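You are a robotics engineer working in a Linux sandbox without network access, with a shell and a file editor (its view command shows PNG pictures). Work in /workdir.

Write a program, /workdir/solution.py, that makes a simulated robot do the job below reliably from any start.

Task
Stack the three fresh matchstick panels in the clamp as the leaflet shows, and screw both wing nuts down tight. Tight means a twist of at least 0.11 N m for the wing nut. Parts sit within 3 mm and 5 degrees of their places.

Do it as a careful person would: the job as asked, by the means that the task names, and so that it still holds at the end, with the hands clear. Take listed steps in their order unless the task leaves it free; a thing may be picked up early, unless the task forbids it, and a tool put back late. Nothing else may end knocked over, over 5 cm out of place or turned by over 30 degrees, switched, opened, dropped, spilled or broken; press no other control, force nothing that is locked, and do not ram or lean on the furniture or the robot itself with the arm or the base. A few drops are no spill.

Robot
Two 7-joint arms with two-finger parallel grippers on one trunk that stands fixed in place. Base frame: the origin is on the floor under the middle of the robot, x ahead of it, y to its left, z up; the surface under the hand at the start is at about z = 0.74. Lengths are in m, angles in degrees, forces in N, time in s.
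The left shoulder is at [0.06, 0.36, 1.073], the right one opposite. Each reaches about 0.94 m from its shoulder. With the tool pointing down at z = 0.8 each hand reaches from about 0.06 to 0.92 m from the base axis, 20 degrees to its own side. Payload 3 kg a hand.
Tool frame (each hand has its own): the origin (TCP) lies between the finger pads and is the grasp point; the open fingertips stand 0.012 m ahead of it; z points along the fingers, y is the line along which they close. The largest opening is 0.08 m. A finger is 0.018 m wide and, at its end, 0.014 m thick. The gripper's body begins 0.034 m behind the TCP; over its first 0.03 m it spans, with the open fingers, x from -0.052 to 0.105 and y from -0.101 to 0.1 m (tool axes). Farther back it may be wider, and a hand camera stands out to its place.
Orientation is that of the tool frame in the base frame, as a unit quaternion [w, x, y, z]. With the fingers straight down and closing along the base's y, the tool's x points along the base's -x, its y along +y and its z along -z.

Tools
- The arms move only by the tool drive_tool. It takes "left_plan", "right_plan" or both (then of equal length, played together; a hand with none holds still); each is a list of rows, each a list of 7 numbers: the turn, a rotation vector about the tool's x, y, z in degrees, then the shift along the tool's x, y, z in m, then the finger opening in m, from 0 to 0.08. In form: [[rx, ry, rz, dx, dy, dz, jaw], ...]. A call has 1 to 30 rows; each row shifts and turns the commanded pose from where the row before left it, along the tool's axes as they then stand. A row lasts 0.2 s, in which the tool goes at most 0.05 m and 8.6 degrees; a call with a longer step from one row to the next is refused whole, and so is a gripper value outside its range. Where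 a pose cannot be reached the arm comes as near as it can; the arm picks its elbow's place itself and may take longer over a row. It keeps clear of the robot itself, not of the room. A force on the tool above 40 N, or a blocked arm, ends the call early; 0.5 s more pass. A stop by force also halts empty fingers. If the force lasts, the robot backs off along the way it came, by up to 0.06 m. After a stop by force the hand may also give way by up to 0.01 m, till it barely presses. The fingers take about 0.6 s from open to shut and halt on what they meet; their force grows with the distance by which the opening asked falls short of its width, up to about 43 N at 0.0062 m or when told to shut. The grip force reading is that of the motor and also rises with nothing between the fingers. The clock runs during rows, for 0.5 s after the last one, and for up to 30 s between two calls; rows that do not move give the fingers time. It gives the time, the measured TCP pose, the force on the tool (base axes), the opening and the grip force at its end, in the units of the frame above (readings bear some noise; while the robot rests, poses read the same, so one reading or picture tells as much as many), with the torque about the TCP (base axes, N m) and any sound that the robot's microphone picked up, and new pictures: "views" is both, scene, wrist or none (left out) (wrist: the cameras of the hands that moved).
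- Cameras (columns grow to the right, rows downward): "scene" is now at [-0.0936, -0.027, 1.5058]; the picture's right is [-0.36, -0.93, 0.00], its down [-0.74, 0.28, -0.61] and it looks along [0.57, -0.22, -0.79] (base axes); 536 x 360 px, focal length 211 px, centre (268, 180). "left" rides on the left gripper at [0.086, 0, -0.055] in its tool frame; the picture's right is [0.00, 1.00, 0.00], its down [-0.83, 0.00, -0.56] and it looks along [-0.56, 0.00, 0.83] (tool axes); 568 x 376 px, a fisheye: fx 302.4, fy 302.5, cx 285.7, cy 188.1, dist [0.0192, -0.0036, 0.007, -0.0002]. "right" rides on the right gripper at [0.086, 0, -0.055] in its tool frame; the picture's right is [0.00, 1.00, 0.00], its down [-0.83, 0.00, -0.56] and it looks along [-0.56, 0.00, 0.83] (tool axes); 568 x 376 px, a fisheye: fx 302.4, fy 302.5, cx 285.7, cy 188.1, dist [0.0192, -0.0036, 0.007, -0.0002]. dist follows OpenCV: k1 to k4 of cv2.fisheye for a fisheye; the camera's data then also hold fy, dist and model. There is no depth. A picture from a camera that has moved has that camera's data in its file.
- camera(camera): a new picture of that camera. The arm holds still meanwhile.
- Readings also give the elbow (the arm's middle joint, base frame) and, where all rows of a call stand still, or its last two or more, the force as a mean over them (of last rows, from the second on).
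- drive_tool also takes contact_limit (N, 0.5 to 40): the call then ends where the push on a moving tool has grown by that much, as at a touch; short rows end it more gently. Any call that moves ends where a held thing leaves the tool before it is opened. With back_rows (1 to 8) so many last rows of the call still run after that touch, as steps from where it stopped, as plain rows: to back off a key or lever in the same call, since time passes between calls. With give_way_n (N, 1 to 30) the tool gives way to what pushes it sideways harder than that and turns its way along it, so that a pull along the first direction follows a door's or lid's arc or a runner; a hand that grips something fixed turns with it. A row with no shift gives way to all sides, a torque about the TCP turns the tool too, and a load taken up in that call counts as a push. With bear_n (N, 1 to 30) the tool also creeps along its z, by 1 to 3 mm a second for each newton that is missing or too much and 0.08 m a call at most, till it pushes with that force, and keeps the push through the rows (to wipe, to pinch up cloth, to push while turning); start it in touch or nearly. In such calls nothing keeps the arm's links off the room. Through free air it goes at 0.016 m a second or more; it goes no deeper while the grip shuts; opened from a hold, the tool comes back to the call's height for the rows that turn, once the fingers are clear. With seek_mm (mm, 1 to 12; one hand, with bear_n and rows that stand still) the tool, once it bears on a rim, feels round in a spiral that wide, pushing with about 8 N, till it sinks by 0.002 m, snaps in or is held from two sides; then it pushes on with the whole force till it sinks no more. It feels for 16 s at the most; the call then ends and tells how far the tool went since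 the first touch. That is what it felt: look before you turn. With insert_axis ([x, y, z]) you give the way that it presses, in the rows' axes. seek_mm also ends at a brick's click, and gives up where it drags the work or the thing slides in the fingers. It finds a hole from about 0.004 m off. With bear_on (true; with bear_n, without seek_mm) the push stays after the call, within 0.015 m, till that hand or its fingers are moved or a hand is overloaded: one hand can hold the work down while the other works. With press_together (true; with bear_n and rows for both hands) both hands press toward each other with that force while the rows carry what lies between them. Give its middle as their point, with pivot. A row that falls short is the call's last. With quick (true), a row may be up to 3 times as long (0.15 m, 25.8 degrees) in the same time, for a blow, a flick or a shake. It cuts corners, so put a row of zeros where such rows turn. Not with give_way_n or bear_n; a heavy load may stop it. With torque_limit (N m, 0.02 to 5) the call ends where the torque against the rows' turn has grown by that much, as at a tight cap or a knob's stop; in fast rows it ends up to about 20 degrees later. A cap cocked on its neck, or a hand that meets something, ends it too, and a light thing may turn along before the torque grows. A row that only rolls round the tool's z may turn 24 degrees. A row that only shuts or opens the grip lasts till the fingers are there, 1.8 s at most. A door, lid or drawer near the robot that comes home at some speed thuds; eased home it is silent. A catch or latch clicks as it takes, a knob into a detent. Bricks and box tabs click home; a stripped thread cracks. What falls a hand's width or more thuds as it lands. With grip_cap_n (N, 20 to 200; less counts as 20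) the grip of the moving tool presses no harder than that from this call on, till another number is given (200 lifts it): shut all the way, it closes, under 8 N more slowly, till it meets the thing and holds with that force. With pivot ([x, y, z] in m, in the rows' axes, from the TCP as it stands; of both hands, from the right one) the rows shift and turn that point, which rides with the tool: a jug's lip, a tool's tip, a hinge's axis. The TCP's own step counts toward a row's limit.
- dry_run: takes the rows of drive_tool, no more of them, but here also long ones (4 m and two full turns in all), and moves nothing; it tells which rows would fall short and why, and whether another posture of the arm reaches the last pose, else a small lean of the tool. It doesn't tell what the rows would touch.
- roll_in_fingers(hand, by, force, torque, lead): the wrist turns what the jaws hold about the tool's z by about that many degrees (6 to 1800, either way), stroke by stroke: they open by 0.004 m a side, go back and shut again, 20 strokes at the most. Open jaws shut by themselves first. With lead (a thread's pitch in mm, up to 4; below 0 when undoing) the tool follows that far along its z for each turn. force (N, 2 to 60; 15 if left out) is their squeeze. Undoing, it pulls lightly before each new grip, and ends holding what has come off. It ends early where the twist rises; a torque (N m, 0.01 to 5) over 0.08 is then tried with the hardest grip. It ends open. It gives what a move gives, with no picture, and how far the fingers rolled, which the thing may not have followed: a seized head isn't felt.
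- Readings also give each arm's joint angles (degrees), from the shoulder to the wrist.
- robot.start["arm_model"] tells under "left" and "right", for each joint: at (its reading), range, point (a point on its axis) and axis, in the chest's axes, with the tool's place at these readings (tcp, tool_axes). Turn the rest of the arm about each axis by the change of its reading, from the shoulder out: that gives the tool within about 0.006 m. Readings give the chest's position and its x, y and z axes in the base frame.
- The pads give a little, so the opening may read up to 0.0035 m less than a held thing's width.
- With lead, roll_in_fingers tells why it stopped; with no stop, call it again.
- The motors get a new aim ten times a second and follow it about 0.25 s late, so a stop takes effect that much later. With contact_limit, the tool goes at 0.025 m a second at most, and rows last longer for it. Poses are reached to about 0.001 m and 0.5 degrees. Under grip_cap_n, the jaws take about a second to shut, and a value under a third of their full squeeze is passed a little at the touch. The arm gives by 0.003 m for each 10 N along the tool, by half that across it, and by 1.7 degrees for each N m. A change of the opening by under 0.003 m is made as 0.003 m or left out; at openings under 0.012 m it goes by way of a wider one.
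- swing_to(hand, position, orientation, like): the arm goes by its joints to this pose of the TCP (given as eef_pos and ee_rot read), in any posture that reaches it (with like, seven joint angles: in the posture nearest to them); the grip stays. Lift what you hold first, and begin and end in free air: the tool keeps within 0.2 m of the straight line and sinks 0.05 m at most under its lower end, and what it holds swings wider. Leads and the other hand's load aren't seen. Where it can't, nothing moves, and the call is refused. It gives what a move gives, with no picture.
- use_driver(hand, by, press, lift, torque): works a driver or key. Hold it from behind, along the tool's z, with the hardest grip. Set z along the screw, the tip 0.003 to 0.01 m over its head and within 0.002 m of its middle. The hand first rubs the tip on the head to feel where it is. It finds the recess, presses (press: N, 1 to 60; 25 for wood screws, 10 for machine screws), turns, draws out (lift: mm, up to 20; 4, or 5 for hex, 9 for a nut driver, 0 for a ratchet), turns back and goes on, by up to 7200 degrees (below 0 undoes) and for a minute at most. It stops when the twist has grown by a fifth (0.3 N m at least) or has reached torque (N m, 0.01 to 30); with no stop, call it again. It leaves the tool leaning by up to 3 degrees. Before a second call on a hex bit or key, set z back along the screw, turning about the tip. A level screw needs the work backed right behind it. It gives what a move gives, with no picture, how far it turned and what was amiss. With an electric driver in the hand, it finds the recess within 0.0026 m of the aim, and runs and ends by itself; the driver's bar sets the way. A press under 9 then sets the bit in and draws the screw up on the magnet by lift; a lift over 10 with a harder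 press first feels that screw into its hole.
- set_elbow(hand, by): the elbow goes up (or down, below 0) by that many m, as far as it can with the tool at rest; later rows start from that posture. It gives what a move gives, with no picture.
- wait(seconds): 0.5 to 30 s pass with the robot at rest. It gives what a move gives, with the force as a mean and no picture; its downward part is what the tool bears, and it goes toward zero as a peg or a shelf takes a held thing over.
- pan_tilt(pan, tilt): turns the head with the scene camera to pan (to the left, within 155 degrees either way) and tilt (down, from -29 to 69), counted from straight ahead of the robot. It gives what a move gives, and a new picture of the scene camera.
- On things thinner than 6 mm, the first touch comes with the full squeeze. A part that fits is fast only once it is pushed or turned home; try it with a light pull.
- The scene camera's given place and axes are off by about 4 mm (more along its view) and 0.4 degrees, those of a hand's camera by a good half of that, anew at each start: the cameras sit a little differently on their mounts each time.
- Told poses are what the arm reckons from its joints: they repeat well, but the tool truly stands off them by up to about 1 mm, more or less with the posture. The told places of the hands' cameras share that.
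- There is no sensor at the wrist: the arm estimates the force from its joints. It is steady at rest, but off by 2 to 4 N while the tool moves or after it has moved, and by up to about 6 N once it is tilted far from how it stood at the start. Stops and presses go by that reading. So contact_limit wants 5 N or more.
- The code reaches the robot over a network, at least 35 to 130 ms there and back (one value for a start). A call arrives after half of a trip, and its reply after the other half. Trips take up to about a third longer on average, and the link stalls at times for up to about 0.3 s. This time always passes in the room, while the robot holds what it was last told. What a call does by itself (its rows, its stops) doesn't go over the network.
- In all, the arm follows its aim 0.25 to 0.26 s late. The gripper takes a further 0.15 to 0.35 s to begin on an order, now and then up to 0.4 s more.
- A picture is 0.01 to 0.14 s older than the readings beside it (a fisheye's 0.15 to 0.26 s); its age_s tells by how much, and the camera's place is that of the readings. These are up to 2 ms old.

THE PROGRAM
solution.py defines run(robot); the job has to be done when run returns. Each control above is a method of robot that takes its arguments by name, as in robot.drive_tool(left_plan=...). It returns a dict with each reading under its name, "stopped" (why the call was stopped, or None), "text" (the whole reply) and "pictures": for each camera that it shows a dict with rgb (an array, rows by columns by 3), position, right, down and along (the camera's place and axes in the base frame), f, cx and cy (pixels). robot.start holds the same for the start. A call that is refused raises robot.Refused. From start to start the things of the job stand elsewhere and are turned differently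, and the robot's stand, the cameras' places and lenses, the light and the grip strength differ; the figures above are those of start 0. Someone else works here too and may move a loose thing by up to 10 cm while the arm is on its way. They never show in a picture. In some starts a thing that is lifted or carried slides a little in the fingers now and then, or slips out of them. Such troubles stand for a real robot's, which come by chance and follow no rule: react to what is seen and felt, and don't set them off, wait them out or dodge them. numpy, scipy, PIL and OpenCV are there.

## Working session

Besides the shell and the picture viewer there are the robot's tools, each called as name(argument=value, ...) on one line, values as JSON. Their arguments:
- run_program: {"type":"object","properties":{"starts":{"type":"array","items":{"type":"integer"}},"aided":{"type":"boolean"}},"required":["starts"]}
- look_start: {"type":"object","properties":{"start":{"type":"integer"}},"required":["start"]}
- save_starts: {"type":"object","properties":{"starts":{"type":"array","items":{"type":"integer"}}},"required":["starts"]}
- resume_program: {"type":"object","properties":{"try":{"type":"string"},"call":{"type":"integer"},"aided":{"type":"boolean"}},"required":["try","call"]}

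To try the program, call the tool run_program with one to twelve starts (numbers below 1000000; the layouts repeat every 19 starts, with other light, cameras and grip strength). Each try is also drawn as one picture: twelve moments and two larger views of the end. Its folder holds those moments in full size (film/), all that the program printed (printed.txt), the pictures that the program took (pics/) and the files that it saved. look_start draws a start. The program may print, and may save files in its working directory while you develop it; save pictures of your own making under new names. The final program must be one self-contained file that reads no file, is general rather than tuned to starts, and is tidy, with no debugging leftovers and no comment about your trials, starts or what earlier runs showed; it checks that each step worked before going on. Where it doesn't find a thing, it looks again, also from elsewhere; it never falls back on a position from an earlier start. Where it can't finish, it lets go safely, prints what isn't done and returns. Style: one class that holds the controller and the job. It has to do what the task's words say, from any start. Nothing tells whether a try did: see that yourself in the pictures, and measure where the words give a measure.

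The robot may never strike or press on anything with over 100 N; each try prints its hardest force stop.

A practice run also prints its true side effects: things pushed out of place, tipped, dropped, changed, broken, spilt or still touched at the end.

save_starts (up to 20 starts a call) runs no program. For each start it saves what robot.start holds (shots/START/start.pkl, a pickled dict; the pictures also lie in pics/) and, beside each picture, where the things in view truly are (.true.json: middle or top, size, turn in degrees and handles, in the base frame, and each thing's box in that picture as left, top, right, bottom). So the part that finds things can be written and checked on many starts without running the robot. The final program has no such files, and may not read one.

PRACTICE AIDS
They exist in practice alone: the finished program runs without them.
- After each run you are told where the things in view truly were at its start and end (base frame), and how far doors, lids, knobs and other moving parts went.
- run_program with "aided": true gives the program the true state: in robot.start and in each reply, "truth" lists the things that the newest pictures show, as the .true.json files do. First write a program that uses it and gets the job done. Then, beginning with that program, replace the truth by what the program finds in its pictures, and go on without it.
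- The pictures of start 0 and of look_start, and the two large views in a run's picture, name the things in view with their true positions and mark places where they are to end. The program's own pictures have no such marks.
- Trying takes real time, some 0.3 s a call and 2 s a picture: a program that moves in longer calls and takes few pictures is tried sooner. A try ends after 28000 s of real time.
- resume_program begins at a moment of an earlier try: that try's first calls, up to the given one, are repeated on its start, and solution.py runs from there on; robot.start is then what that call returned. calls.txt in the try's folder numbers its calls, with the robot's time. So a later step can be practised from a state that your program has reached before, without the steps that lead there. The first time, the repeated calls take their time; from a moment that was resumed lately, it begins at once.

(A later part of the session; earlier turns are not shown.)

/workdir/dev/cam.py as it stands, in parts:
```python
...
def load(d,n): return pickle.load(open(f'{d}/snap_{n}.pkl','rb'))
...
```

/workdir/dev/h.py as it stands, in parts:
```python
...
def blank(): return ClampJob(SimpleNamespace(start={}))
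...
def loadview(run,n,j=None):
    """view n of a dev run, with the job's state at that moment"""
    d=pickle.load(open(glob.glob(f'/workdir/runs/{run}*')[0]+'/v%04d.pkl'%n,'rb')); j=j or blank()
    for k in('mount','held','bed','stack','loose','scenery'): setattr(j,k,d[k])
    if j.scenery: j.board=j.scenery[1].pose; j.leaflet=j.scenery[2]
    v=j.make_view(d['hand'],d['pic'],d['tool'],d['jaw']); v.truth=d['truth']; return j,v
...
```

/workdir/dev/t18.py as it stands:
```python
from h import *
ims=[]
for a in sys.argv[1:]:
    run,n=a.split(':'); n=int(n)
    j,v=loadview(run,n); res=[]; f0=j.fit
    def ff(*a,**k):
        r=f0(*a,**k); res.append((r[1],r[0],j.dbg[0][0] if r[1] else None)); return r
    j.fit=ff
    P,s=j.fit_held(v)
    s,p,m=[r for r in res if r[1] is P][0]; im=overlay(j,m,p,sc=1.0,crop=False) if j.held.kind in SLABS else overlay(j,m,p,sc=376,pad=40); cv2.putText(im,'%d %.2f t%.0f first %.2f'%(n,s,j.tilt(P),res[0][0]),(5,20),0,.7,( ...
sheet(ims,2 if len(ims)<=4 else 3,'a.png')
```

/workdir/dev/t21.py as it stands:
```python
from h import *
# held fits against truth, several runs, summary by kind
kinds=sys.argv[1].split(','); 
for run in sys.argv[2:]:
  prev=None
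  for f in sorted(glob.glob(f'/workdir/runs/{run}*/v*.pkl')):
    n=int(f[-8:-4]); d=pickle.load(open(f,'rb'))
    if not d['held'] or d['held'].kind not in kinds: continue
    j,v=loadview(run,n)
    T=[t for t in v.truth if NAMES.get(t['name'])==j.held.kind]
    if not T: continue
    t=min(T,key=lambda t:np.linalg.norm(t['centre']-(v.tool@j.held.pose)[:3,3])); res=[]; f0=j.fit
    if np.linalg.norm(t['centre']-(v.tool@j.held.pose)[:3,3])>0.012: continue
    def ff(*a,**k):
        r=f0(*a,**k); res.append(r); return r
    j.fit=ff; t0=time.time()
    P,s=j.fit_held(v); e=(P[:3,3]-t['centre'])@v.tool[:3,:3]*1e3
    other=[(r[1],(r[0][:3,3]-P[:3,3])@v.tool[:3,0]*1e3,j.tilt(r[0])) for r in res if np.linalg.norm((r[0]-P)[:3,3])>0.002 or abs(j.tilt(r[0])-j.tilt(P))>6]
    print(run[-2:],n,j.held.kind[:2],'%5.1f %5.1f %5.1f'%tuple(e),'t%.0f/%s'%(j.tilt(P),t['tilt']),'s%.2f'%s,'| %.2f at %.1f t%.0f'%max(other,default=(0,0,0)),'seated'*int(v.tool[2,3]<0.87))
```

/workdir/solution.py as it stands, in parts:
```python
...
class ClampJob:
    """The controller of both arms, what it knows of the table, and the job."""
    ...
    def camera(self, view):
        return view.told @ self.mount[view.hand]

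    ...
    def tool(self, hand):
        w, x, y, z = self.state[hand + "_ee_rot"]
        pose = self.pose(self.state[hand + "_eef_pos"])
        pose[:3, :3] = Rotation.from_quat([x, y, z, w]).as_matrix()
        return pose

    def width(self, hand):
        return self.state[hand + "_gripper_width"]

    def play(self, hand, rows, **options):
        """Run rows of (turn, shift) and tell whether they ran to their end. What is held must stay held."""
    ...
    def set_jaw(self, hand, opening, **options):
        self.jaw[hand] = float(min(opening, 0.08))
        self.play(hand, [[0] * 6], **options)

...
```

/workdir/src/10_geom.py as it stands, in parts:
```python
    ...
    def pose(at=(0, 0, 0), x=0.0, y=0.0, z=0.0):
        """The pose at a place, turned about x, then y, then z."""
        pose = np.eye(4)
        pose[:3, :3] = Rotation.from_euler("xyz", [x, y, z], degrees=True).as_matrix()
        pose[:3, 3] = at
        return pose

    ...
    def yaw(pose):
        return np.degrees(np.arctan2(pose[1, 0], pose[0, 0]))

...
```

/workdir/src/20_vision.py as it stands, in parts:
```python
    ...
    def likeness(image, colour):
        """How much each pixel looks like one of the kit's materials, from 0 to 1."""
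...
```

```bash
cd /workdir/dev && export OMP_NUM_THREADS=1; python3 t21.py beam,panel 027_start4 027_start0 > a.txt & python3 t21.py beam,panel 027_start1 025_start3 > b.txt; wait; cat a.txt b.txt; python3 t18.py 027_start4:189 027_start4:265 027_start0:220 027_start4:53
```

```text
t4 46 pa  -1.6   0.6  -0.9 t0/1 s0.64 | 0.60 at -1.7 t3 
t4 48 pa  -1.2   0.9  -1.8 t1/1 s0.50 | 0.48 at -2.2 t1 
t4 53 pa  -3.1   1.3  -6.0 t2/0 s0.11 | 0.11 at -14.4 t3 seated
t4 95 pa  -1.2   0.5  -0.7 t1/0 s0.85 | 0.67 at -2.5 t1 
t4 97 pa  -0.7   0.3  -1.2 t4/4 s0.88 | 0.69 at -2.4 t4 
t4 101 pa  -1.7   0.1  -1.1 t0/0 s0.27 | 0.25 at -2.2 t29 seated
t4 164 pa  -1.5   0.1  -1.7 t0/0 s0.82 | 0.63 at -2.5 t0 
t4 166 pa  -1.4   0.2  -1.3 t0/0 s0.88 | 0.66 at -2.6 t1 
t4 171 pa  -1.5   0.7  -0.9 t0/0 s0.30 | 0.31 at -2.1 t25 seated
t4 189 be  -0.3   0.2   0.7 t0/10 s0.62 | 0.51 at 20.4 t1 
t4 191 be  -0.6   0.1   1.2 t1/10 s0.60 | 0.53 at 19.1 t0 
t4 204 be  -0.6   0.7   0.6 t0/11 s0.62 | 0.54 at 20.4 t0 
t4 206 be  -0.4  -0.1   1.0 t0/10 s0.59 | 0.56 at 20.5 t0 
t4 243 be  -0.1  -0.2  -0.0 t1/8 s0.64 | 0.50 at 20.5 t1 
t4 245 be  -0.5   0.6  -0.1 t1/8 s0.67 | 0.55 at 20.4 t1 
t4 265 be  -0.2  -0.0   0.5 t0/4 s0.39 | 0.31 at -3.3 t0 seated
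t0 69 pa  -1.2   0.0  -0.2 t1/0 s0.63 | 0.49 at -11.3 t0 
t0 71 pa   0.0  -1.0  -0.8 t1/0 s0.57 | 0.42 at -0.0 t4 
t0 82 pa  -0.5  -1.0  -5.5 t26/0 s0.19 | 0.16 at 0.1 t24 seated
t0 133 pa  -0.3  -0.9  -3.3 t3/0 s0.66 | 0.48 at -2.9 t3 
t0 135 pa  -0.3  -0.2  -1.5 t0/0 s0.77 | 0.60 at -2.8 t0 
t0 139 pa  -0.8  -0.1  -1.1 t0/0 s0.28 | 0.29 at 0.7 t8 seated
t0 182 pa  -0.1  -1.0  -3.5 t3/1 s0.63 | 0.44 at -2.7 t4 
t0 184 pa  -0.4  -0.5  -1.1 t0/0 s0.80 | 0.58 at -2.6 t0 
t0 195 pa   0.1  -0.8  -1.0 t0/0 s0.29 | 0.30 at -2.4 t25 seated
t0 213 be  -1.0   0.7  -0.5 t0/0 s0.82 | 0.56 at 20.3 t0 
t0 215 be  -1.1  -0.4   0.7 t0/0 s0.81 | 0.55 at -3.2 t1 
t0 220 be  -1.6  -1.0 -10.0 t9/0 s0.44 | 0.37 at -0.9 t9 seated
t0 223 be  -0.3  -0.1   0.4 t0/0 s0.84 | 0.65 at -3.1 t0 
t0 225 be  -0.7   0.4  -0.9 t0/0 s0.82 | 0.58 at 20.3 t1 
t0 229 be  -2.0  -1.3  -7.8 t8/1 s0.40 | 0.38 at -0.5 t9 seated
t1 69 pa  -2.0  -0.7   0.0 t1/0 s0.63 | 0.45 at -16.6 t0 
t1 71 pa  -1.6   0.4  -0.6 t0/0 s0.61 | 0.50 at -2.2 t1 
t1 76 pa  -1.5   0.2  -0.2 t0/0 s0.09 | 0.10 at 2.0 t0 seated
t1 142 pa  -1.6  -0.4  -0.6 t0/0 s0.81 | 0.59 at -2.6 t0 
t1 144 pa  -1.2  -0.2  -0.6 t0/1 s0.87 | 0.64 at -2.6 t0 
t1 148 pa  -2.4  -0.3  -1.0 t2/0 s0.28 | 0.28 at 1.8 t5 seated
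t1 191 pa  -1.4   0.2  -1.1 t0/0 s0.86 | 0.66 at -2.8 t0 
t1 193 pa  -0.9  -0.1  -1.2 t0/0 s0.80 | 0.58 at -7.8 t0 
t1 198 pa  -1.8   0.1  -0.2 t1/0 s0.28 | 0.28 at -2.8 t23 seated
t1 216 be  -0.9  -0.0   0.5 t6/6 s0.88 | 0.53 at 9.1 t6 
t1 218 be  -1.1  -0.2   0.1 t6/6 s0.94 | 0.69 at 20.1 t6 
t1 222 be  -0.5   0.4   1.1 t0/0 s0.74 | 0.59 at -4.5 t0 seated
t3 68 pa  -0.7   2.3   0.1 t0/0 s0.61 | 0.46 at 2.7 t0 
t3 70 pa  -2.4   0.9   1.6 t3/0 s0.58 | 0.48 at 1.4 t1 
t3 118 pa  -0.9   1.8  -0.3 t1/0 s0.73 | 0.56 at -2.6 t1 
t3 120 pa  -0.7   1.8  -1.3 t0/1 s0.78 | 0.58 at -2.8 t0 
t3 170 pa  -0.3   2.2  -1.3 t1/1 s0.76 | 0.57 at 0.0 t6 
t3 172 pa   0.1   2.1  -0.8 t0/0 s0.76 | 0.58 at -2.8 t0 
t3 200 be   0.5   0.2  -0.1 t0/0 s0.83 | 0.54 at 11.4 t0 
t3 202 be   0.5  -0.3   0.0 t0/0 s0.94 | 0.67 at 11.4 t0 
```

View /workdir/dev/a.png

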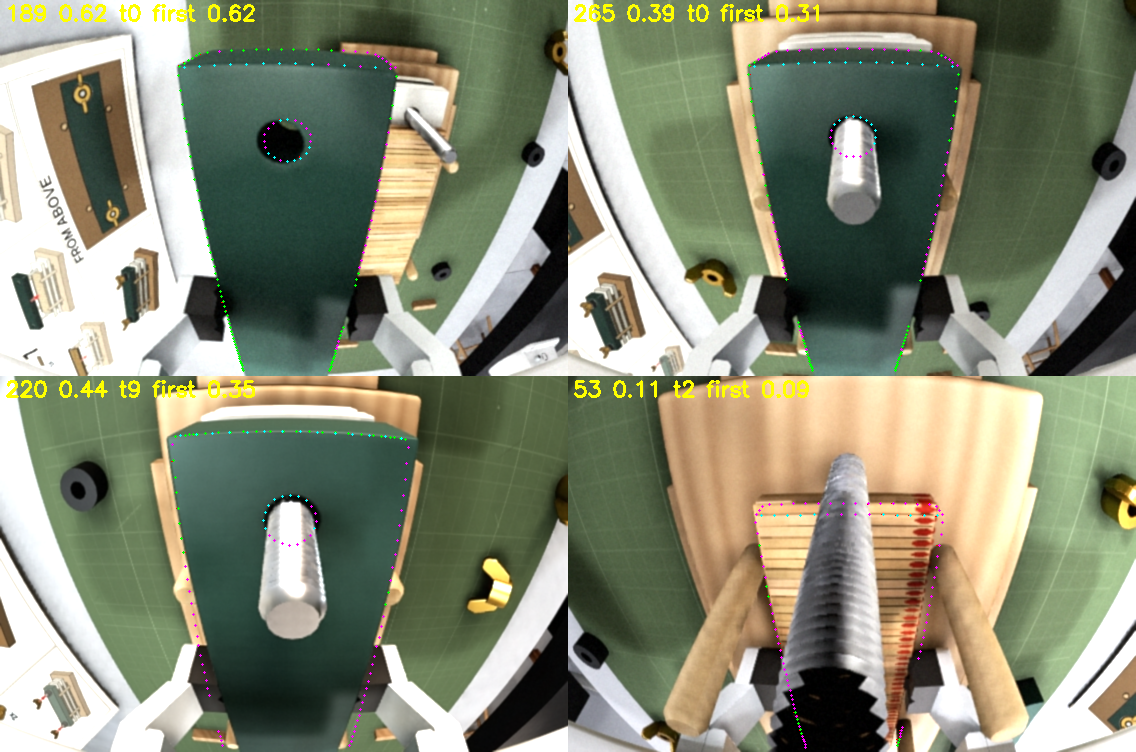

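```bash
cd /workdir/dev && cat > t22.py <<'E'
from h import *
j,v=loadview('027_start4',189)
for y in (120,200):
    r=v.image[y]; l=j.likeness(r,'teal'); x0=np.flatnonzero(l>0.5); x0=x0[(x0>170)&(x0<400)].max()
    for x in range(x0-4,x0+10): print(x,r[x],'%.2f'%l[x],end=' ;')
    print()
j,v=loadview('027_start0',220)
for y in (120,200):
    r=v.image[y]; l=j.likeness(r,'teal'); x0=np.flatnonzero(l>0.5); x0=x0[(x0>170)&(x0<420)].max()
    for x in range(x0-4,x0+8): print(x,r[x],'%.2f'%l[x],end=' ;')
    print()
E
python3 t22.py; grep -n "nut" /workdir/runs/027_start0/notes.txt | cut -c1-200 | tail -22; grep -n "resists" /workdir/runs/027_start0/notes.txt
```

```text
385 [0.45 0.68 0.58] 1.00 ;386 [0.44 0.65 0.58] 1.00 ;387 [0.44 0.63 0.57] 1.00 ;388 [0.39 0.56 0.49] 1.00 ;389 [0.43 0.56 0.49] 1.00 ;390 [0.73 0.8  0.7 ] 0.00 ;391 [1.14 1.15 1.03] 0.00 ;392 [1.4  1.38 1.26] 0.00 ;393 [1.48 1.44 1.33] 0.00 ;394 [1.51 1.45 1.34] 0.00 ;395 [1.51 1.45 1.33] 0.00 ;396 [1.49 1.43 1.31] 0.00 ;397 [1.46 1.42 1.31] 0.00 ;398 [1.42 1.37 1.28] 0.00 ;
369 [0.33 0.6  0.51] 1.00 ;370 [0.32 0.61 0.51] 1.00 ;371 [0.34 0.61 0.51] 1.00 ;372 [0.35 0.59 0.49] 1.00 ;373 [0.4  0.57 0.45] 1.00 ;374 [0.58 0.62 0.45] 0.00 ;375 [1.04 0.9  0.63] 0.00 ;376 [1.6  1.32 0.94] 0.00 ;377 [1.89 1.52 1.06] 0.00 ;378 [1.94 1.53 1.03] 0.00 ;379 [1.91 1.51 1.02] 0.00 ;380 [1.91 1.52 1.02] 0.00 ;381 [1.93 1.54 1.03] 0.00 ;382 [1.92 1.54 1.03] 0.00 ;
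403 [0.49 0.76 0.64] 1.00 ;404 [0.49 0.76 0.64] 1.00 ;405 [0.5  0.77 0.65] 1.00 ;406 [0.49 0.75 0.63] 1.00 ;407 [0.51 0.71 0.57] 0.96 ;408 [0.7  0.76 0.56] 0.00 ;409 [1.23 1.11 0.81] 0.00 ;410 [1.82 1.51 1.12] 0.00 ;411 [2.02 1.6  1.15] 0.00 ;412 [2.03 1.56 1.09] 0.00 ;413 [2.   1.53 1.05] 0.00 ;414 [1.98 1.51 1.04] 0.00 ;
385 [0.53 0.78 0.66] 1.00 ;386 [0.54 0.79 0.67] 1.00 ;387 [0.54 0.79 0.68] 1.00 ;388 [0.54 0.79 0.67] 1.00 ;389 [0.54 0.78 0.65] 1.00 ;390 [0.59 0.76 0.59] 0.17 ;391 [0.9  0.93 0.66] 0.00 ;392 [1.67 1.51 1.1 ] 0.00 ;393 [2.35 2.05 1.5 ] 0.00 ;394 [2.62 2.22 1.58] 0.00 ;395 [2.59 2.15 1.48] 0.00 ;396 [2.46 2.01 1.36] 0.00 ;
2:[33] stock beam(610 -500 761 y91 t0), caul(445 -410 767 y90 t0), caul(535 -410 767 y90 t0), panel(523 65 766 y-90 t0), panel(433 65 766 y-90 t0), panel(613 66 766 y-90 t0), nut(379 -233 762 y47 t0),
3:[40] examined r nut (345 -172 748) y89.9 t124 err [ 0.4  0.1 -0.3] y-0.1 truetilt 125 score 0.83
5:[52] put down nut (404 -169 762) y-89.8 t0 err [-13.1  -0.4   2.5] y-1.8 truetilt 125
42:[261] stock nut(417 -168 761 y-88 t125), nut(378 -233 762 y47 t0), collar(707 -311 745 y-74 t0), collar(628 -148 760 y-32 t16)
52:[305] == advance putting on a nut t 541.3 real 427
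53:[310] examined r nut (378 -234 762) y46.7 t0 err [-0.1  0.4  0.5] y-0.3 truetilt 0 score 0.85
57:[324] == advance tightening a nut t 573.5 real 452
59:[396] == advance putting on a nut t 733.0 real 670
60:[401] examined r nut (418 -168 760) y92.9 t126 err [ 0.5  1.4 -0.2] y0.9 truetilt 125 score 0.93
62:[417] put down nut (404 -169 762) y30.2 t0 err [0.9 2.6 2.5] y-0.8 truetilt 90
63:[422] examined r nut (402 -171 761) y31.3 t90 err [-1.4  0.9  1. ] y0.3 truetilt 90 score 0.84
65:[438] put down nut (404 -169 762) y30.2 t0 err [ 1.9 -4.4  0.5] y-17.8 truetilt 0
66:[443] examined r nut (402 -164 762) y48.5 t0 err [-0.2  0.5  0.5] y0.5 truetilt 0 score 0.87
70:[457] == advance tightening a nut t 834.6 real 760
72:[527] == advance tightening a nut t 994.9 real 1007
73:[531] FAIL the nut isn't between the fingers share 0.84
58:[394] resists True 5 steps z 855.9 w 17.8 0.56
71:[525] resists True 2 steps z 855.7 w 17.6 0.76
75:[568] resists True 2 steps z 856.1 w 18.4 0.92
```

```bash
cd /workdir/runs/027_start0 && sed -n 57,80p notes.txt | cut -c1-220; grep -E "^(3(8[0-9]|9[0-6])|52[0-9]|53[0-1]) " log.txt | cut -c1-220
```

```text
[324] == advance tightening a nut t 573.5 real 452
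[394] resists True 5 steps z 855.9 w 17.8 0.56
[396] == advance putting on a nut t 733.0 real 670
[401] examined r nut (418 -168 760) y92.9 t126 err [ 0.5  1.4 -0.2] y0.9 truetilt 125 score 0.93
[402] grip r cost 20.6 w40 open62 pitch-126 lean0 twist-70 z764.8
[417] put down nut (404 -169 762) y30.2 t0 err [0.9 2.6 2.5] y-0.8 truetilt 90
[422] examined r nut (402 -171 761) y31.3 t90 err [-1.4  0.9  1. ] y0.3 truetilt 90 score 0.84
[423] grip r cost 11.5 w40 open62 pitch90 lean0 twist48 z764.8
[438] put down nut (404 -169 762) y30.2 t0 err [ 1.9 -4.4  0.5] y-17.8 truetilt 0
[443] examined r nut (402 -164 762) y48.5 t0 err [-0.2  0.5  0.5] y0.5 truetilt 0 score 0.87
[444] grip r cost 0.0 w18 open40 pitch0 lean0 twist-26 z766.5
[454]  held [-0.6 -0.1 -0.6] [ 1  0 -1] 0.84 e[-1.2 -0.2 -0.6] held [0.3 0.1 0. ] [-1  0  1] 0.76 e[-1.4  0.3 -0.6] bed [0.3 0.3 0. ] -0.31 0.84
[457] sink short 8.4 at 861.9
[457] == advance tightening a nut t 834.6 real 760
[525] resists True 2 steps z 855.7 w 17.6 0.76
[527] == advance tightening a nut t 994.9 real 1007
[531] FAIL the nut isn't between the fingers share 0.84
[551] stock 
[568] resists True 2 steps z 856.1 w 18.4 0.92
380 r 1 {} [0.5379, -0.0971, 0.8567] F [1.5, -1.3, 1.3] T [0.1, 0.13, -0.05] w 0.0562 j [32 19 -3 44] 704.6  
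381 r 1 {} [0.5386, -0.096, 0.8565] F [2.1, -1.1, 4.0] T [0.06, 0.28, -0.04] w 0.0562 j [32 20 -3 44] 705.6  
382 r 9 {} [0.5381, -0.096, 0.8565] F [-1.0, -2.3, 2.4] T [0.12, -0.06, -0.14] w 0.0562 j [   2   22   26 -122] 708.0  
383 r 1 {'grip_cap_n': 20} [0.5384, -0.0967, 0.8565] F [1.1, -1.5, 2.9] T [0.13, 0.05, -0.06] w 0.0172 j [   2   22   26 -122] 711.0  
384 r 15 {'torque_limit': 0.35} [0.5388, -0.0968, 0.856] F [0.3, -0.9, 2.7] T [0.09, 0.17, -0.11] w 0.0164 j [32 20 -3 44] 715.7  
385 r 1 {} [0.5388, -0.0968, 0.856] F [0.0, -1.1, 3.1] T [0.02, 0.19, -0.13] w 0.0562 j [32 20 -3 45] 716.9  
386 r 1 {} [0.5375, -0.0964, 0.8557] F [1.2, -0.7, 2.8] T [-0.05, 0.19, -0.04] w 0.0562 j [32 20 -3 45] 717.7  
387 r 9 {} [0.5379, -0.0962, 0.8556] F [-0.2, -1.6, 2.0] T [0.17, -0.04, -0.02] w 0.0562 j [   2   22   26 -123] 720.1  
388 r 1 {'grip_cap_n': 20} [0.5374, -0.0964, 0.8557] F [-0.3, -0.4, 2.3] T [-0.03, 0.01, -0.09] w 0.0164 j [   2   22   26 -123] 723.1  
389 r 15 {'torque_limit': 0.35} [0.5377, -0.0959, 0.8557] F [-0.3, -1.5, 1.5] T [0.2, -0.01, 0.1] w 0.0164 j [  7  21  21 -95] 724.6 stopped in row 3 (right hand): the torque grew by the amount asked; the commanded pose 
390 r 1 {} [0.5378, -0.0958, 0.8557] F [0.6, 2.0, 2.2] T [-0.12, 0.02, 0.29] w 0.0166 j [  7  21  21 -93] 725.4  
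391 r 1 {} [0.5381, -0.0961, 0.8557] F [0.9, -0.8, 1.1] T [0.1, -0.22, 0.24] w 0.017 j [  8  21  20 -90] 726.8  
392 r 1 {} [0.5383, -0.0963, 0.8558] F [4.1, -2.4, 1.0] T [0.12, 0.04, 0.39] w 0.0172 j [  8  21  20 -87] 728.2  
393 r 1 {} [0.5382, -0.0966, 0.8559] F [2.4, -4.3, 2.5] T [0.18, -0.03, 0.59] w 0.0178 j [  9  21  20 -85] 729.3  
394 r 3 {} [0.5383, -0.0966, 0.8559] F [2.9, -3.9, 2.5] T [0.18, -0.1, 0.56] w 0.0178 j [  9  21  20 -85] 730.5  
395 r 1 {} [0.5379, -0.096, 0.8558] F [0.5, -0.7, 2.1] T [0.03, 0.07, 0.04] w 0.0558 j [  9  21  19 -84] 731.8  
396 r 3 {} [0.5373, -0.0965, 0.8861] F [1.1, -0.9, 1.7] T [-0.05, -0.04, -0.06] w 0.0558 j [  8  17  21 -86] 733.0  
520 r 1 {} [0.539, -0.2413, 0.8552] F [0.8, -1.4, 3.2] T [0.0, 0.11, -0.03] w 0.0558 j [ 39  14 -24  37] 983.4  
521 r 9 {} [0.5386, -0.2414, 0.8559] F [1.1, -0.1, 2.5] T [0.01, 0.14, -0.09] w 0.0558 j [  12   13    2 -133] 985.8  
522 r 1 {'grip_cap_n': 20} [0.5388, -0.2415, 0.8558] F [-1.5, 0.0, 2.4] T [-0.09, -0.11, -0.04] w 0.0168 j [  12   13    2 -133] 988.8  
523 r 15 {'torque_limit': 0.35} [0.5386, -0.2413, 0.8557] F [0.4, -0.4, 2.5] T [-0.06, 0.01, 0.11] w 0.0172 j [  16   13   -2 -100] 990.6 stopped in row 4 (right hand): the torque grew by the amount asked; the commanded 
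524 r 1 {} [0.5386, -0.2413, 0.8557] F [0.6, -1.5, 1.3] T [0.03, 0.15, 0.75] w 0.0176 j [ 16  13  -2 -98] 991.4  
525 r 3 {} [0.5386, -0.2413, 0.8557] F [0.0, -1.5, 1.7] T [0.03, 0.14, 0.76] w 0.0176 j [ 16  13  -2 -98] 992.6  
526 r 1 {} [0.5386, -0.2413, 0.8557] F [-0.5, -0.5, 1.1] T [-0.04, 0.08, 0.06] w 0.0556 j [ 16  13  -2 -97] 993.7  
527 r 3 {} [0.5382, -0.2413, 0.8854] F [-0.8, -0.7, 3.1] T [0.07, -0.03, -0.15] w 0.0556 j [ 16   9  -2 -97] 994.9  
528 r 1 {} [0.5384, -0.2412, 0.8856] F [-0.8, -0.6, 3.1] T [0.06, -0.03, -0.14] w 0.0556 j [ 16   9  -2 -97] 995.7  
529 r 12 {} [0.5386, -0.0968, 0.8927] F [-0.2, 0.2, 2.1] T [-0.17, -0.02, 0.04] w 0.0556 j [  20   15    8 -130] 998.7  
530 r 8 {'contact_limit': 8} [0.539, -0.0968, 0.8559] F [-0.4, -0.7, 3.8] T [-0.04, 0.06, 0.11] w 0.0556 j [  20   20    8 -129] 1000.9  
531 r 1 {'grip_cap_n': 20} [0.5389, -0.0972, 0.8559] F [-1.3, 0.5, 3.7] T [-0.12, -0.05, 0.07] w 0.0388 j [  20   20    8 -130] 1002.7  
```

```bash
cd /workdir/dev && cat > t23.py <<'E'
from h import *
for f in sorted(glob.glob('/workdir/runs/027_start0/v*.pkl')):
    n=int(f[-8:-4])
    if n<396: continue
    d=pickle.load(open(f,'rb')); j=blank()
    print(n,[(t['centre'],t['yaw'],t['tilt']) for t in d['truth'] if t['name']=='wing nut' and t['centre'][2]>.84 and abs(t['centre'][1]+.097)<.01],[(np.round(t.pose[:3,3],3),round(j.yaw(t.pose))) for t in d['stack'] if t.kind=='nut'][:1])
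E
python3 t23.py | grep -v "^[0-9]* \[\]"; grep -E "^(32[4-9]|33[0-9]|5[56][0-9]) " /workdir/runs/027_start0/log.txt | cut -c1-200
```

```text
399 [([0.539, -0.098, 0.851], 165.0, 0)] [(array([ 0.54, -0.1 ,  0.85]), 163)]
401 [([0.539, -0.098, 0.851], 165.0, 0)] [(array([ 0.54, -0.1 ,  0.85]), 163)]
405 [([0.539, -0.098, 0.851], 165.0, 0)] [(array([ 0.54, -0.1 ,  0.85]), 163)]
420 [([0.539, -0.098, 0.851], 169.0, 0)] [(array([ 0.54, -0.1 ,  0.85]), 163)]
422 [([0.539, -0.098, 0.851], 169.0, 0)] [(array([ 0.54, -0.1 ,  0.85]), 163)]
426 [([0.539, -0.098, 0.851], 169.0, 0)] [(array([ 0.54, -0.1 ,  0.85]), 163)]
441 [([0.539, -0.098, 0.851], 173.0, 0)] [(array([ 0.54, -0.1 ,  0.85]), 163)]
443 [([0.539, -0.098, 0.851], 173.0, 0)] [(array([ 0.54, -0.1 ,  0.85]), 163)]
447 [([0.539, -0.098, 0.851], 173.0, 0)] [(array([ 0.54, -0.1 ,  0.85]), 163)]
452 [([0.539, -0.098, 0.851], 176.0, 0)] [(array([ 0.54, -0.1 ,  0.85]), 163)]
454 [([0.539, -0.098, 0.851], 176.0, 0)] [(array([ 0.54, -0.1 ,  0.85]), 163)]
538 [([0.539, -0.098, 0.851], -114.0, 0)] [(array([ 0.54, -0.1 ,  0.85]), 162)]
540 [([0.539, -0.098, 0.851], -114.0, 0)] [(array([ 0.54, -0.1 ,  0.85]), 162)]
545 [([0.539, -0.098, 0.851], -114.0, 0)] [(array([ 0.54, -0.1 ,  0.85]), 162)]
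547 [([0.539, -0.098, 0.851], -114.0, 0)] [(array([ 0.54, -0.1 ,  0.85]), 162)]
549 [([0.539, -0.098, 0.851], -114.0, 0)] [(array([ 0.54, -0.1 ,  0.85]), 162)]
551 [([0.539, -0.098, 0.851], -114.0, 0)] [(array([ 0.54, -0.1 ,  0.85]), 162)]
553 [([0.539, -0.098, 0.851], -114.0, 0)] [(array([ 0.54, -0.1 ,  0.85]), 162)]
555 [([0.539, -0.098, 0.851], -114.0, 0)] [(array([ 0.54, -0.1 ,  0.85]), 162)]
324 r 4 {'contact_limit': 8} [0.5386, -0.097, 0.8618] F [1.5, -3.1, 0.2] T [0.2, 0.08, 0.07] w 0.0174 j [   7   20   21 -126] 573.5 stopped in row 4 (right hand): the force on the tool changed by as m
325 r 1 {} [0.5387, -0.0969, 0.863] F [1.8, -2.1, 2.3] T [0.14, 0.21, 0.01] w 0.0564 j [   7   20   21 -126] 574.9  
326 r 1 {} [0.5376, -0.0964, 0.863] F [1.5, -2.3, 2.9] T [0.15, 0.19, 0.05] w 0.0564 j [   7   20   21 -126] 575.7  
327 r 9 {} [0.5377, -0.0965, 0.8631] F [1.8, -0.6, 1.6] T [0.07, 0.23, 0.03] w 0.0564 j [   7   20   21 -127] 578.1  
328 r 1 {'grip_cap_n': 20} [0.5377, -0.0966, 0.863] F [2.1, -0.8, 2.0] T [0.06, 0.23, 0.07] w 0.0174 j [   7   20   21 -127] 581.1  
329 r 15 {'bear_n': 6} [0.5389, -0.0972, 0.8621] F [1.6, -0.5, 5.6] T [-0.01, -0.1, 0.09] w 0.0174 j [36 19 -7 42] 584.7  
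330 r 1 {} [0.5379, -0.0969, 0.8611] F [-1.4, -1.3, 3.7] T [0.11, -0.1, 0.16] w 0.0562 j [35 19 -6 41] 585.9  
331 r 1 {} [0.5384, -0.0965, 0.8622] F [0.7, -0.7, 2.0] T [-0.03, 0.11, 0.11] w 0.0562 j [36 19 -7 42] 586.6  
332 r 9 {} [0.5387, -0.0968, 0.8618] F [1.4, -1.4, 2.5] T [0.13, 0.31, 0.07] w 0.0562 j [   4   21   24 -125] 589.0  
333 r 1 {'grip_cap_n': 20} [0.5387, -0.0968, 0.8617] F [-0.6, -0.6, 3.7] T [-0.04, 0.06, 0.1] w 0.0174 j [   4   21   24 -125] 592.0  
334 r 15 {'bear_n': 6} [0.5384, -0.097, 0.8611] F [1.4, 0.1, 5.4] T [-0.13, 0.18, -0.04] w 0.0174 j [33 19 -4 43] 595.6  
335 r 1 {} [0.5384, -0.0969, 0.8599] F [1.1, -0.1, 3.4] T [-0.04, 0.19, 0.04] w 0.0564 j [33 19 -4 43] 596.8  
336 r 1 {} [0.5378, -0.0966, 0.8614] F [-0.7, -0.3, 2.4] T [-0.06, 0.08, 0.0] w 0.0564 j [34 19 -5 43] 597.6  
337 r 9 {} [0.538, -0.0971, 0.8613] F [-0.6, -2.1, 1.3] T [0.16, -0.01, 0.05] w 0.0564 j [   2   21   26 -123] 600.0  
338 r 1 {'grip_cap_n': 20} [0.5381, -0.0967, 0.8617] F [-0.6, -0.6, 2.3] T [-0.01, -0.03, -0.03] w 0.0172 j [   2   21   26 -124] 603.0  
339 r 15 {'torque_limit': 0.35} [0.5385, -0.0973, 0.8614] F [1.9, -2.4, 2.0] T [0.1, -0.02, -0.03] w 0.0172 j [31 19 -2 44] 606.9  
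550 r 9 {} [0.4105, -0.4791, 1.0446] F [1.0, -1.1, 1.6] T [-0.06, 0.12, -0.13] w 0.0798 j [-37 -16  20 -18] 1038.9  
551 camera 97
552 r 14 {} [0.5342, -0.1665, 0.984] F [0.2, -0.2, 2.7] T [-0.13, 0.01, 0.07] w 0.0798 j [-21   0  43  23] 1042.5  
553 camera 98
554 r 7 {} [0.5334, -0.0259, 0.9857] F [-0.4, -1.4, 0.5] T [0.08, -0.12, 0.01] w 0.0798 j [-10  16  48  46] 1044.6  
555 camera 99
556 r 1 {} [0.5332, -0.0262, 0.9857] F [-0.6, -1.2, 0.5] T [0.06, -0.15, 0.01] w 0.0556 j [-10  16  48  45] 1048.6  
557 r 12 {} [0.5383, -0.0971, 0.8931] F [1.2, -1.8, 2.8] T [0.2, 0.23, -0.02] w 0.0556 j [-24  25  52 -17] 1051.6  
558 set_elbow right [-1.8, 17.3, 30.4, 127.7, -14.0, 38.2, -27.9] [0.2229, -0.3231, 1.353] 1053.0 None
559 r 8 {'contact_limit': 8} [0.5383, -0.0968, 0.8544] F [0.7, -1.1, 2.6] T [0.11, 0.08, 0.15] w 0.0556 j [  0  22  28 -25] 1055.2  
560 r 1 {'grip_cap_n': 20} [0.5386, -0.0969, 0.8549] F [1.0, -0.2, 2.6] T [0.04, 0.08, 0.13] w 0.0174 j [  0  22  28 -25] 1058.2  
561 r 9 {'torque_limit': 0.35} [0.5388, -0.0972, 0.8543] F [-0.8, -1.4, 3.1] T [0.05, -0.08, 0.16] w 0.0164 j [20 20  8 74] 1060.6  
562 r 1 {} [0.5388, -0.0972, 0.8543] F [-0.6, -0.7, 2.9] T [0.02, -0.05, 0.01] w 0.0564 j [20 20  8 74] 1062.0  
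563 r 1 {} [0.5378, -0.0969, 0.8557] F [-1.1, -2.1, 2.0] T [0.23, -0.04, -0.03] w 0.0564 j [20 20  8 74] 1062.8  
564 r 9 {} [0.5382, -0.0964, 0.8563] F [-0.5, 0.3, 1.6] T [-0.16, -0.01, -0.02] w 0.0564 j [-10  25  38 -90] 1065.1  
565 r 1 {'grip_cap_n': 20} [0.5383, -0.0965, 0.8562] F [-0.1, 0.8, 1.0] T [-0.2, 0.06, 0.01] w 0.0164 j [-10  25  38 -90] 1068.3  
566 r 15 {'torque_limit': 0.35} [0.5387, -0.0969, 0.8561] F [-1.6, -0.6, 2.6] T [-0.05, -0.05, 0.34] w 0.0182 j [ -7  24  35 -78] 1069.4 stopped in row 3 (right hand): the torque grew by the amount as
567 r 1 {} [0.5387, -0.0969, 0.8561] F [0.5, -1.6, 2.3] T [0.02, 0.15, 0.92] w 0.0184 j [ -7  24  35 -76] 1070.2  
568 r 3 {} [0.5387, -0.0969, 0.8561] F [0.2, -1.4, 2.3] T [-0.01, 0.12, 0.92] w 0.0184 j [ -7  24  35 -76] 1071.4  
569 r 1 {} [0.5387, -0.0969, 0.8561] F [2.0, -0.8, 0.9] T [0.07, 0.32, -0.01] w 0.0564 j [ -7  24  35 -75] 1072.6  
```

```bash
cd /workdir/dev && cat > t23.py <<'E'
from h import *
import re
for run in sys.argv[1:]:
    log={int(l.split()[0]):l for l in open(f'/workdir/runs/{run}/log.txt') if l[0].isdigit()}
    print(run,[l.strip() for l in open(f'/workdir/runs/{run}/notes.txt') if 'resists' in l] if glob.glob(f'/workdir/runs/{run}/notes.txt') else '')
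    for f in sorted(glob.glob(f'/workdir/runs/{run}/v*.pkl')):
        n=int(f[-8:-4]); d=pickle.load(open(f,'rb'))
        T=[(t['centre'],t['yaw'],t['foot_top_z']) for t in d['truth'] if t['name']=='wing nut' and .84<t['centre'][2]<.86]
        if T:
            m=next(re.search(r'\] (\d+\.\d) ',log[k]) for k in range(n,0,-1) if k in log and re.search(r'\] (\d+\.\d) ',log[k]))
            print(' ',n,m.group(1),T)
E
python3 t23.py 027_start4 027_start1 025_start3 027_start0| cut -c1-200; ls /workdir/runs/027_start0 | grep -v pkl
```

```text
027_start4 ['[555] resists True 2 steps z 857.4 w 17.4 0.43', '[677] resists False 5 steps z 856.4 w 17.2 0.39', '[686] resists True 4 steps z 857.0 w 17.4 0.49', '[695] resists True 2 steps z 856.9 w
  560 1007.1 [([0.589, -0.148, 0.852], -169.0, [0.841, 0.862])]
  562 1009.3 [([0.589, -0.148, 0.852], -169.0, [0.841, 0.862])]
  568 1022.2 [([0.589, -0.148, 0.852], -169.0, [0.841, 0.862])]
  570 1024.8 [([0.589, -0.148, 0.852], -169.0, [0.841, 0.862])]
  574 1034.2 [([0.589, -0.148, 0.852], -169.0, [0.841, 0.862])]
  576 1036.8 [([0.589, -0.148, 0.852], -169.0, [0.841, 0.862])]
  578 1040.2 [([0.589, -0.148, 0.852], -169.0, [0.841, 0.862])]
  580 1042.8 [([0.589, -0.148, 0.852], -169.0, [0.841, 0.862])]
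  582 1059.5 [([0.589, -0.148, 0.852], -169.0, [0.841, 0.862])]
  584 1061.7 [([0.589, -0.148, 0.852], -169.0, [0.841, 0.862])]
  588 1067.5 [([0.589, -0.148, 0.852], -169.0, [0.841, 0.862])]
  599 1086.7 [([0.589, -0.148, 0.852], -169.0, [0.841, 0.862])]
  601 1088.9 [([0.589, -0.148, 0.852], -169.0, [0.841, 0.862])]
  605 1095.4 [([0.589, -0.148, 0.852], -169.0, [0.841, 0.862])]
  610 1104.3 [([0.589, -0.148, 0.852], -169.0, [0.841, 0.862])]
  612 1106.8 [([0.589, -0.148, 0.852], -169.0, [0.841, 0.862])]
027_start1 ['[338] resists False 5 steps z 857.0 w 16.1 -0.06', '[368] resists False 5 steps z 855.7 w 16.1 0.2', '[380] resists True 2 steps z 855.6 w 18.5 1.0', '[423] resists False 5 steps z 860.5 
  385 715.3 [([0.589, -0.048, 0.851], 169.0, [0.84, 0.861])]
  387 717.5 [([0.589, -0.048, 0.851], 169.0, [0.84, 0.861])]
  391 726.5 [([0.589, -0.048, 0.851], 169.0, [0.84, 0.861])]
  396 735.8 [([0.589, -0.048, 0.851], 171.0, [0.84, 0.861])]
  398 738.1 [([0.589, -0.048, 0.851], 171.0, [0.84, 0.861])]
025_start3 
  352 631.9 [([0.489, -0.242, 0.85], -146.0, [0.84, 0.861])]
  354 634.0 [([0.489, -0.242, 0.85], -146.0, [0.84, 0.861])]
  363 649.5 [([0.489, -0.242, 0.851], -139.0, [0.84, 0.861])]
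  365 651.9 [([0.489, -0.242, 0.851], -139.0, [0.84, 0.861])]
027_start0 ['[394] resists True 5 steps z 855.9 w 17.8 0.56', '[525] resists True 2 steps z 855.7 w 17.6 0.76', '[568] resists True 2 steps z 856.1 w 18.4 0.92']
  399 738.8 [([0.539, -0.098, 0.851], 165.0, [0.84, 0.861])]
  401 740.9 [([0.539, -0.098, 0.851], 165.0, [0.84, 0.861])]
  405 747.2 [([0.539, -0.098, 0.851], 165.0, [0.84, 0.861])]
  420 769.8 [([0.539, -0.098, 0.851], 169.0, [0.84, 0.861])]
  422 771.9 [([0.539, -0.098, 0.851], 169.0, [0.84, 0.861])]
  426 780.1 [([0.539, -0.098, 0.851], 169.0, [0.84, 0.861])]
  441 806.7 [([0.539, -0.098, 0.851], 173.0, [0.84, 0.861])]
  443 808.8 [([0.539, -0.098, 0.851], 173.0, [0.84, 0.861])]
  447 816.6 [([0.539, -0.098, 0.851], 173.0, [0.84, 0.861])]
  452 826.1 [([0.539, -0.098, 0.851], 176.0, [0.84, 0.861])]
  454 828.5 [([0.539, -0.098, 0.851], 176.0, [0.84, 0.861])]
  538 1017.7 [([0.539, -0.242, 0.851], -31.0, [0.84, 0.861]), ([0.539, -0.098, 0.851], -114.0, [0.841, 0.862])]
  540 1020.2 [([0.539, -0.242, 0.851], -31.0, [0.84, 0.861]), ([0.539, -0.098, 0.851], -114.0, [0.841, 0.862])]
  545 1030.7 [([0.539, -0.242, 0.851], -31.0, [0.84, 0.861]), ([0.539, -0.098, 0.851], -114.0, [0.841, 0.862])]
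  547 1033.2 [([0.539, -0.242, 0.851], -31.0, [0.84, 0.861]), ([0.539, -0.098, 0.851], -114.0, [0.841, 0.862])]
  549 1036.4 [([0.539, -0.242, 0.851], -31.0, [0.84, 0.861]), ([0.539, -0.098, 0.851], -114.0, [0.841, 0.862])]
  551 1038.9 [([0.539, -0.242, 0.851], -31.0, [0.84, 0.861]), ([0.539, -0.098, 0.851], -114.0, [0.841, 0.862])]
  553 1042.5 [([0.539, -0.242, 0.851], -31.0, [0.84, 0.861]), ([0.539, -0.098, 0.851], -114.0, [0.841, 0.862])]
  555 1044.6 [([0.539, -0.242, 0.851], -31.0, [0.84, 0.861]), ([0.539, -0.098, 0.851], -114.0, [0.841, 0.862])]
calls.txt
film
film.png
log.txt
notes.txt
pics
printed.txt
solution.py
```

```bash
cd /workdir && cat dev/e21.py; sed -n '515,526p' runs/027_start0/calls.txt | cut -c1-200; cat runs/027_start0/printed.txt | tail -20; grep -E "^(4[5-9][0-9]|5[01][0-9]) .*(torque_limit|bear)" runs/027_start0/log.txt | cut -c1-140;  sed -n '/tightening/,$p' runs/027_start1/notes.txt | cut -c1-160
```

```text
def run(robot):
    j=ClampJob(robot); h='left'; j.jaw[h]=0.056
    def nut():
        T=[t for t in robot.camera(camera=h)['truth'] if t['name']=='wing nut' and t['centre'][2]>0.8]
        return (T[0]['yaw'],T[0]['centre'][2]) if T else None
    def grip(cap): j.set_jaw(h,0,grip_cap_n=cap)
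    def back(n=8):
        j.set_jaw(h,0.056); j.play(h,[[0,0,-22.5,0,0,0]]*n)
    def show(): print('%.0f:%.2f/%.1f/%s'%(j.yaw(j.tool(h)),j.state[h+'_torque'][2],j.width(h)*1e3,nut()),end='  ')
    grip(20); show()
    for k in range(4):
        j.play(h,[[0,0,15,0,0,0]]*3); show()
    back(); grip(20); print()
    for k in range(30):
        j.play(h,[[0,0,6,0,0,0]]); show()
        if j.state[h+'_torque'][2]>0.9 or j.width(h)>0.026: break
    print(j.state[h+'_finger_force'])
515 971.1 s drive_tool
516 973.5 s drive_tool
517 976.4 s drive_tool
518 981.2 s drive_tool
519 982.6 s drive_tool
520 983.4 s drive_tool
521 985.8 s drive_tool
522 988.8 s drive_tool
523 990.6 s drive_tool
524 991.4 s drive_tool
525 992.6 s drive_tool
526 993.7 s drive_tool
Setback: the collar isn't where it was.
Setback: the nut isn't between the fingers.
The stack is clamped and both wing nuts are tight.
calls 572 pics 99 real 1067
462 r 15 {'bear_n': 6} [0.5393, -0.2414, 0.8627] F [1.5, -4.2, 4.6] T [-0.1, 0.13, -0.11] w 0.0172 j [ 45  14 -30  36] 845.8  
468 r 15 {'bear_n': 6} [0.5388, -0.2413, 0.8609] F [-1.6, -2.5, 6.7] T [0.02, 0.03, 0.07] w 0.0174 j [ 42  14 -26  38] 858.1  
473 r 15 {'torque_limit': 0.35} [0.5386, -0.2409, 0.8604] F [-0.1, -0.9, -0.2] T [0.18, -0.13, 0.07] w 0.0174 j [ 41  14 -26  37] 870.4  
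478 r 15 {'torque_limit': 0.35} [0.5388, -0.2415, 0.8617] F [1.3, -0.2, 1.7] T [-0.06, 0.04, 0.06] w 0.0174 j [ 41  14 -26  38] 882.5  
483 r 15 {'torque_limit': 0.35} [0.5385, -0.241, 0.8608] F [1.7, -1.8, -0.6] T [0.24, 0.14, -0.13] w 0.0172 j [ 40  14 -25  38] 894.8  
488 r 15 {'torque_limit': 0.35} [0.5383, -0.2417, 0.8598] F [3.0, -0.3, 1.9] T [-0.02, -0.07, -0.08] w 0.0174 j [ 40  14 -24  38] 906.6  
493 r 15 {'torque_limit': 0.35} [0.5386, -0.241, 0.8592] F [0.8, -0.2, 2.6] T [0.13, 0.09, 0.03] w 0.0172 j [ 39  14 -24  39] 918.3  
498 r 15 {'torque_limit': 0.35} [0.5385, -0.2416, 0.8586] F [0.1, -0.9, 2.4] T [-0.02, -0.13, -0.02] w 0.0172 j [ 38  14 -23  38] 931.4  
503 r 15 {'torque_limit': 0.35} [0.5385, -0.2411, 0.8576] F [1.2, -0.9, 0.6] T [0.11, 0.03, 0.01] w 0.0172 j [ 40  14 -25  38] 944.1  
508 r 15 {'torque_limit': 0.35} [0.5384, -0.2415, 0.8579] F [1.6, 0.2, 1.1] T [0.05, 0.27, -0.04] w 0.0172 j [ 40  14 -25  38] 956.8  
513 r 15 {'torque_limit': 0.35} [0.5386, -0.2415, 0.8568] F [0.7, 0.5, 2.5] T [-0.18, 0.11, -0.03] w 0.0164 j [ 40  14 -25  38] 968.9  
518 r 15 {'torque_limit': 0.35} [0.538, -0.2407, 0.8564] F [0.4, -3.8, 2.4] T [0.12, 0.14, 0.04] w 0.0168 j [ 39  14 -24  37] 981.2  
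[291] == advance tightening a nut t 536.0 real 436
[338] resists False 5 steps z 857.0 w 16.1 -0.06
[368] resists False 5 steps z 855.7 w 16.1 0.2
[380] resists True 2 steps z 855.6 w 18.5 1.0
[382] == advance putting on a nut t 710.0 real 669
[387] examined r nut (675 -188 762) y127.3 t0 err [-0.2  0.8  0.5] y0.3 truetilt 0 score 0.89
[388] grip r cost 4.0 w18 open40 pitch0 lean0 twist82 z766.5
[398]  held [-0.7 -0.1 -0. ] [ 0  0 -1] 0.77 e[111.2 -69.1 -51.1] held [-0.   0.1  0.5] [0 0 1] 0.83 e[110.7  69.8 -50.9] bed [ 0.6 -0.5  0. ] -0.33 0.75
[401] sink short 8.3 at 861.7
[401] == advance tightening a nut t 744.7 real 703
[423] resists False 5 steps z 860.5 w 16.1 -0.09
[476] resists True 2 steps z 855.7 w 17.8 0.64
[478] == advance tightening a nut t 905.6 real 978
[485] resists True 2 steps z 854.5 w 17.8 0.75
```

```bash
cd /workdir && cat > dev/e22.py <<'E'


def run(robot):
    j=ClampJob(robot); h='right'; j.jaw[h]=0.056
    def nuts():
        r=robot.camera(camera='scene'); T=sorted([t for t in r['truth'] if t['name']=='wing nut'],key=lambda t:t['centre'][1])
        return ' '.join('%s@%s'%(t['yaw'],t['centre'][2]) for t in T)
    def show(): print('t%.0f yaw%.1f T%.2f w%.1f | %s'%(j.state['clock'],j.yaw(j.tool(h)),j.state[h+'_torque'][2],j.width(h)*1e3,nuts()))
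    print([t for t in robot.camera(camera='scene')['truth'] if t['name'] in('wing nut','clamp beam')])
    show(); j.set_jaw(h,0,grip_cap_n=20); show()
    j.play(h,[[0,0,5,0,0,0]]*4); show()
    for k in range(14):
        j.play(h,[[0,0,3,0,0,0]]); show()
        if j.state[h+'_torque'][2]>0.55: break
    j.set_jaw(h,0.056); show()
    for k in range(10):
        j.state=robot.wait(seconds=30 if k>2 else 10); show()
E
cat src/*.py dev/e22.py > solution.py
```

```text
(no output)
```

resume_program(try="027_start0", call=521, aided=true)

```text
start 0: the program ran to its end; ended at 1244 s after 40 calls; force stops 0; side effects: none; picture: runs/028_start0/film.png
truly, at the start (base frame, m): fresh panel middle [0.614, 0.065, 0.766], turned -90.0 degrees; caul middle [0.534, -0.41, 0.767], turned -90.0 degrees; fresh panel middle [0.524, 0.065, 0.766], turned -90.0 degrees; caul middle [0.444, -0.41, 0.767], turned -90.0 degrees; fresh panel middle [0.434, 0.065, 0.766], turned -90.0 degrees; clamp beam middle [0.609, -0.5, 0.761], turned -89.0 degrees; collar middle [0.636, -0.229, 0.757], turned 120.0 degrees; collar middle [0.706, -0.312, 0.745], turned 169.0 degrees; wing nut middle [0.345, -0.172, 0.748], turned 90.0 degrees; wing nut middle [0.378, -0.234, 0.762], turned 47.0 degrees; clamp bed middle [0.539, -0.17, 0.803], turned -90.0 degrees; clamp kit board middle [0.524, -0.17, 0.751], turned -90.0 degrees; clamp kit leaflet middle [0.834, -0.187, 0.873], turned -84.0 degrees
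truly, at the end (base frame, m): fresh panel middle [0.54, -0.171, 0.773], turned -90.0 degrees; caul middle [0.539, -0.17, 0.782], turned 90.0 degrees; fresh panel middle [0.54, -0.171, 0.808], turned -90.0 degrees; caul middle [0.539, -0.171, 0.799], turned -90.0 degrees; fresh panel middle [0.54, -0.169, 0.79], turned -90.0 degrees; clamp beam middle [0.54, -0.17, 0.821], turned -90.0 degrees; collar middle [0.539, -0.098, 0.835], turned 6.0 degrees; collar middle [0.539, -0.242, 0.835], turned -142.0 degrees; wing nut middle [0.539, -0.242, 0.851], turned -31.0 degrees; wing nut middle [0.539, -0.098, 0.851], turned -114.0 degrees; clamp bed middle [0.539, -0.17, 0.803], turned -90.0 degrees; clamp kit board middle [0.524, -0.17, 0.751], turned -90.0 degrees; clamp kit leaflet middle [0.834, -0.187, 0.873], turned -84.0 degrees
[{'name': 'clamp beam', 'centre': [0.539, -0.17, 0.821], 'size': [0.176, 0.042, 0.018], 'yaw': -90.0, 'tilt': 0, 'foot_top_z': [0.811, 0.83]}, {'name': 'wing nut', 'centre': [0.539, -0.242, 0.851], 'size': [0.04, 0.018, 0.021], 'yaw': -1.0, 'tilt': 0, 'foot_top_z': [0.84, 0.861]}, {'name': 'wing nut', 'centre': [0.539, -0.098, 0.851], 'size': [0.04, 0.018, 0.021], 'yaw': -114.0, 'tilt': 0, 'foot_top_z': [0.841, 0.862]}]
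t986 yaw-31.9 T-0.09 w55.8 | -1.0@0.851 -114.0@0.851
t989 yaw-32.3 T-0.03 w16.8 | -1.0@0.851 -114.0@0.851
t990 yaw-52.2 T0.17 w17.2 | -17.0@0.851 -114.0@0.851
t991 yaw-55.0 T0.23 w17.2 | -20.0@0.851 -114.0@0.851
t992 yaw-58.2 T0.30 w17.2 | -23.0@0.851 -114.0@0.851
t993 yaw-61.2 T0.23 w17.2 | -26.0@0.851 -114.0@0.851
t994 yaw-64.1 T0.18 w17.2 | -29.0@0.851 -114.0@0.851
t995 yaw-67.0 T0.23 w17.2 | -31.0@0.851 -114.0@0.851
t996 yaw-69.2 T0.67 w17.6 | -31.0@0.851 -114.0@0.851
t997 yaw-70.6 T-0.02 w55.6 | -31.0@0.851 -114.0@0.851
t1008 yaw-70.6 T-0.02 w55.6 | -31.0@0.851 -114.0@0.851
t1018 yaw-70.6 T-0.02 w55.6 | -31.0@0.851 -114.0@0.851
t1029 yaw-70.6 T-0.02 w55.6 | -31.0@0.851 -114.0@0.851
t1060 yaw-70.6 T-0.02 w55.6 | -31.0@0.851 -114.0@0.851
t1090 yaw-70.6 T-0.01 w55.6 | -31.0@0.851 -114.0@0.851
t1121 yaw-70.6 T-0.01 w55.6 | -31.0@0.851 -114.0@0.851
t1152 yaw-70.6 T-0.01 w55.6 | -31.0@0.851 -114.0@0.851
t1182 yaw-70.6 T-0.01 w55.6 | -31.0@0.851 -114.0@0.851
t1213 yaw-70.6 T-0.02 w55.6 | -31.0@0.851 -114.0@0.851
t1244 yaw-70.6 T-0.02 w55.6 | -31.0@0.851 -114.0@0.851
```

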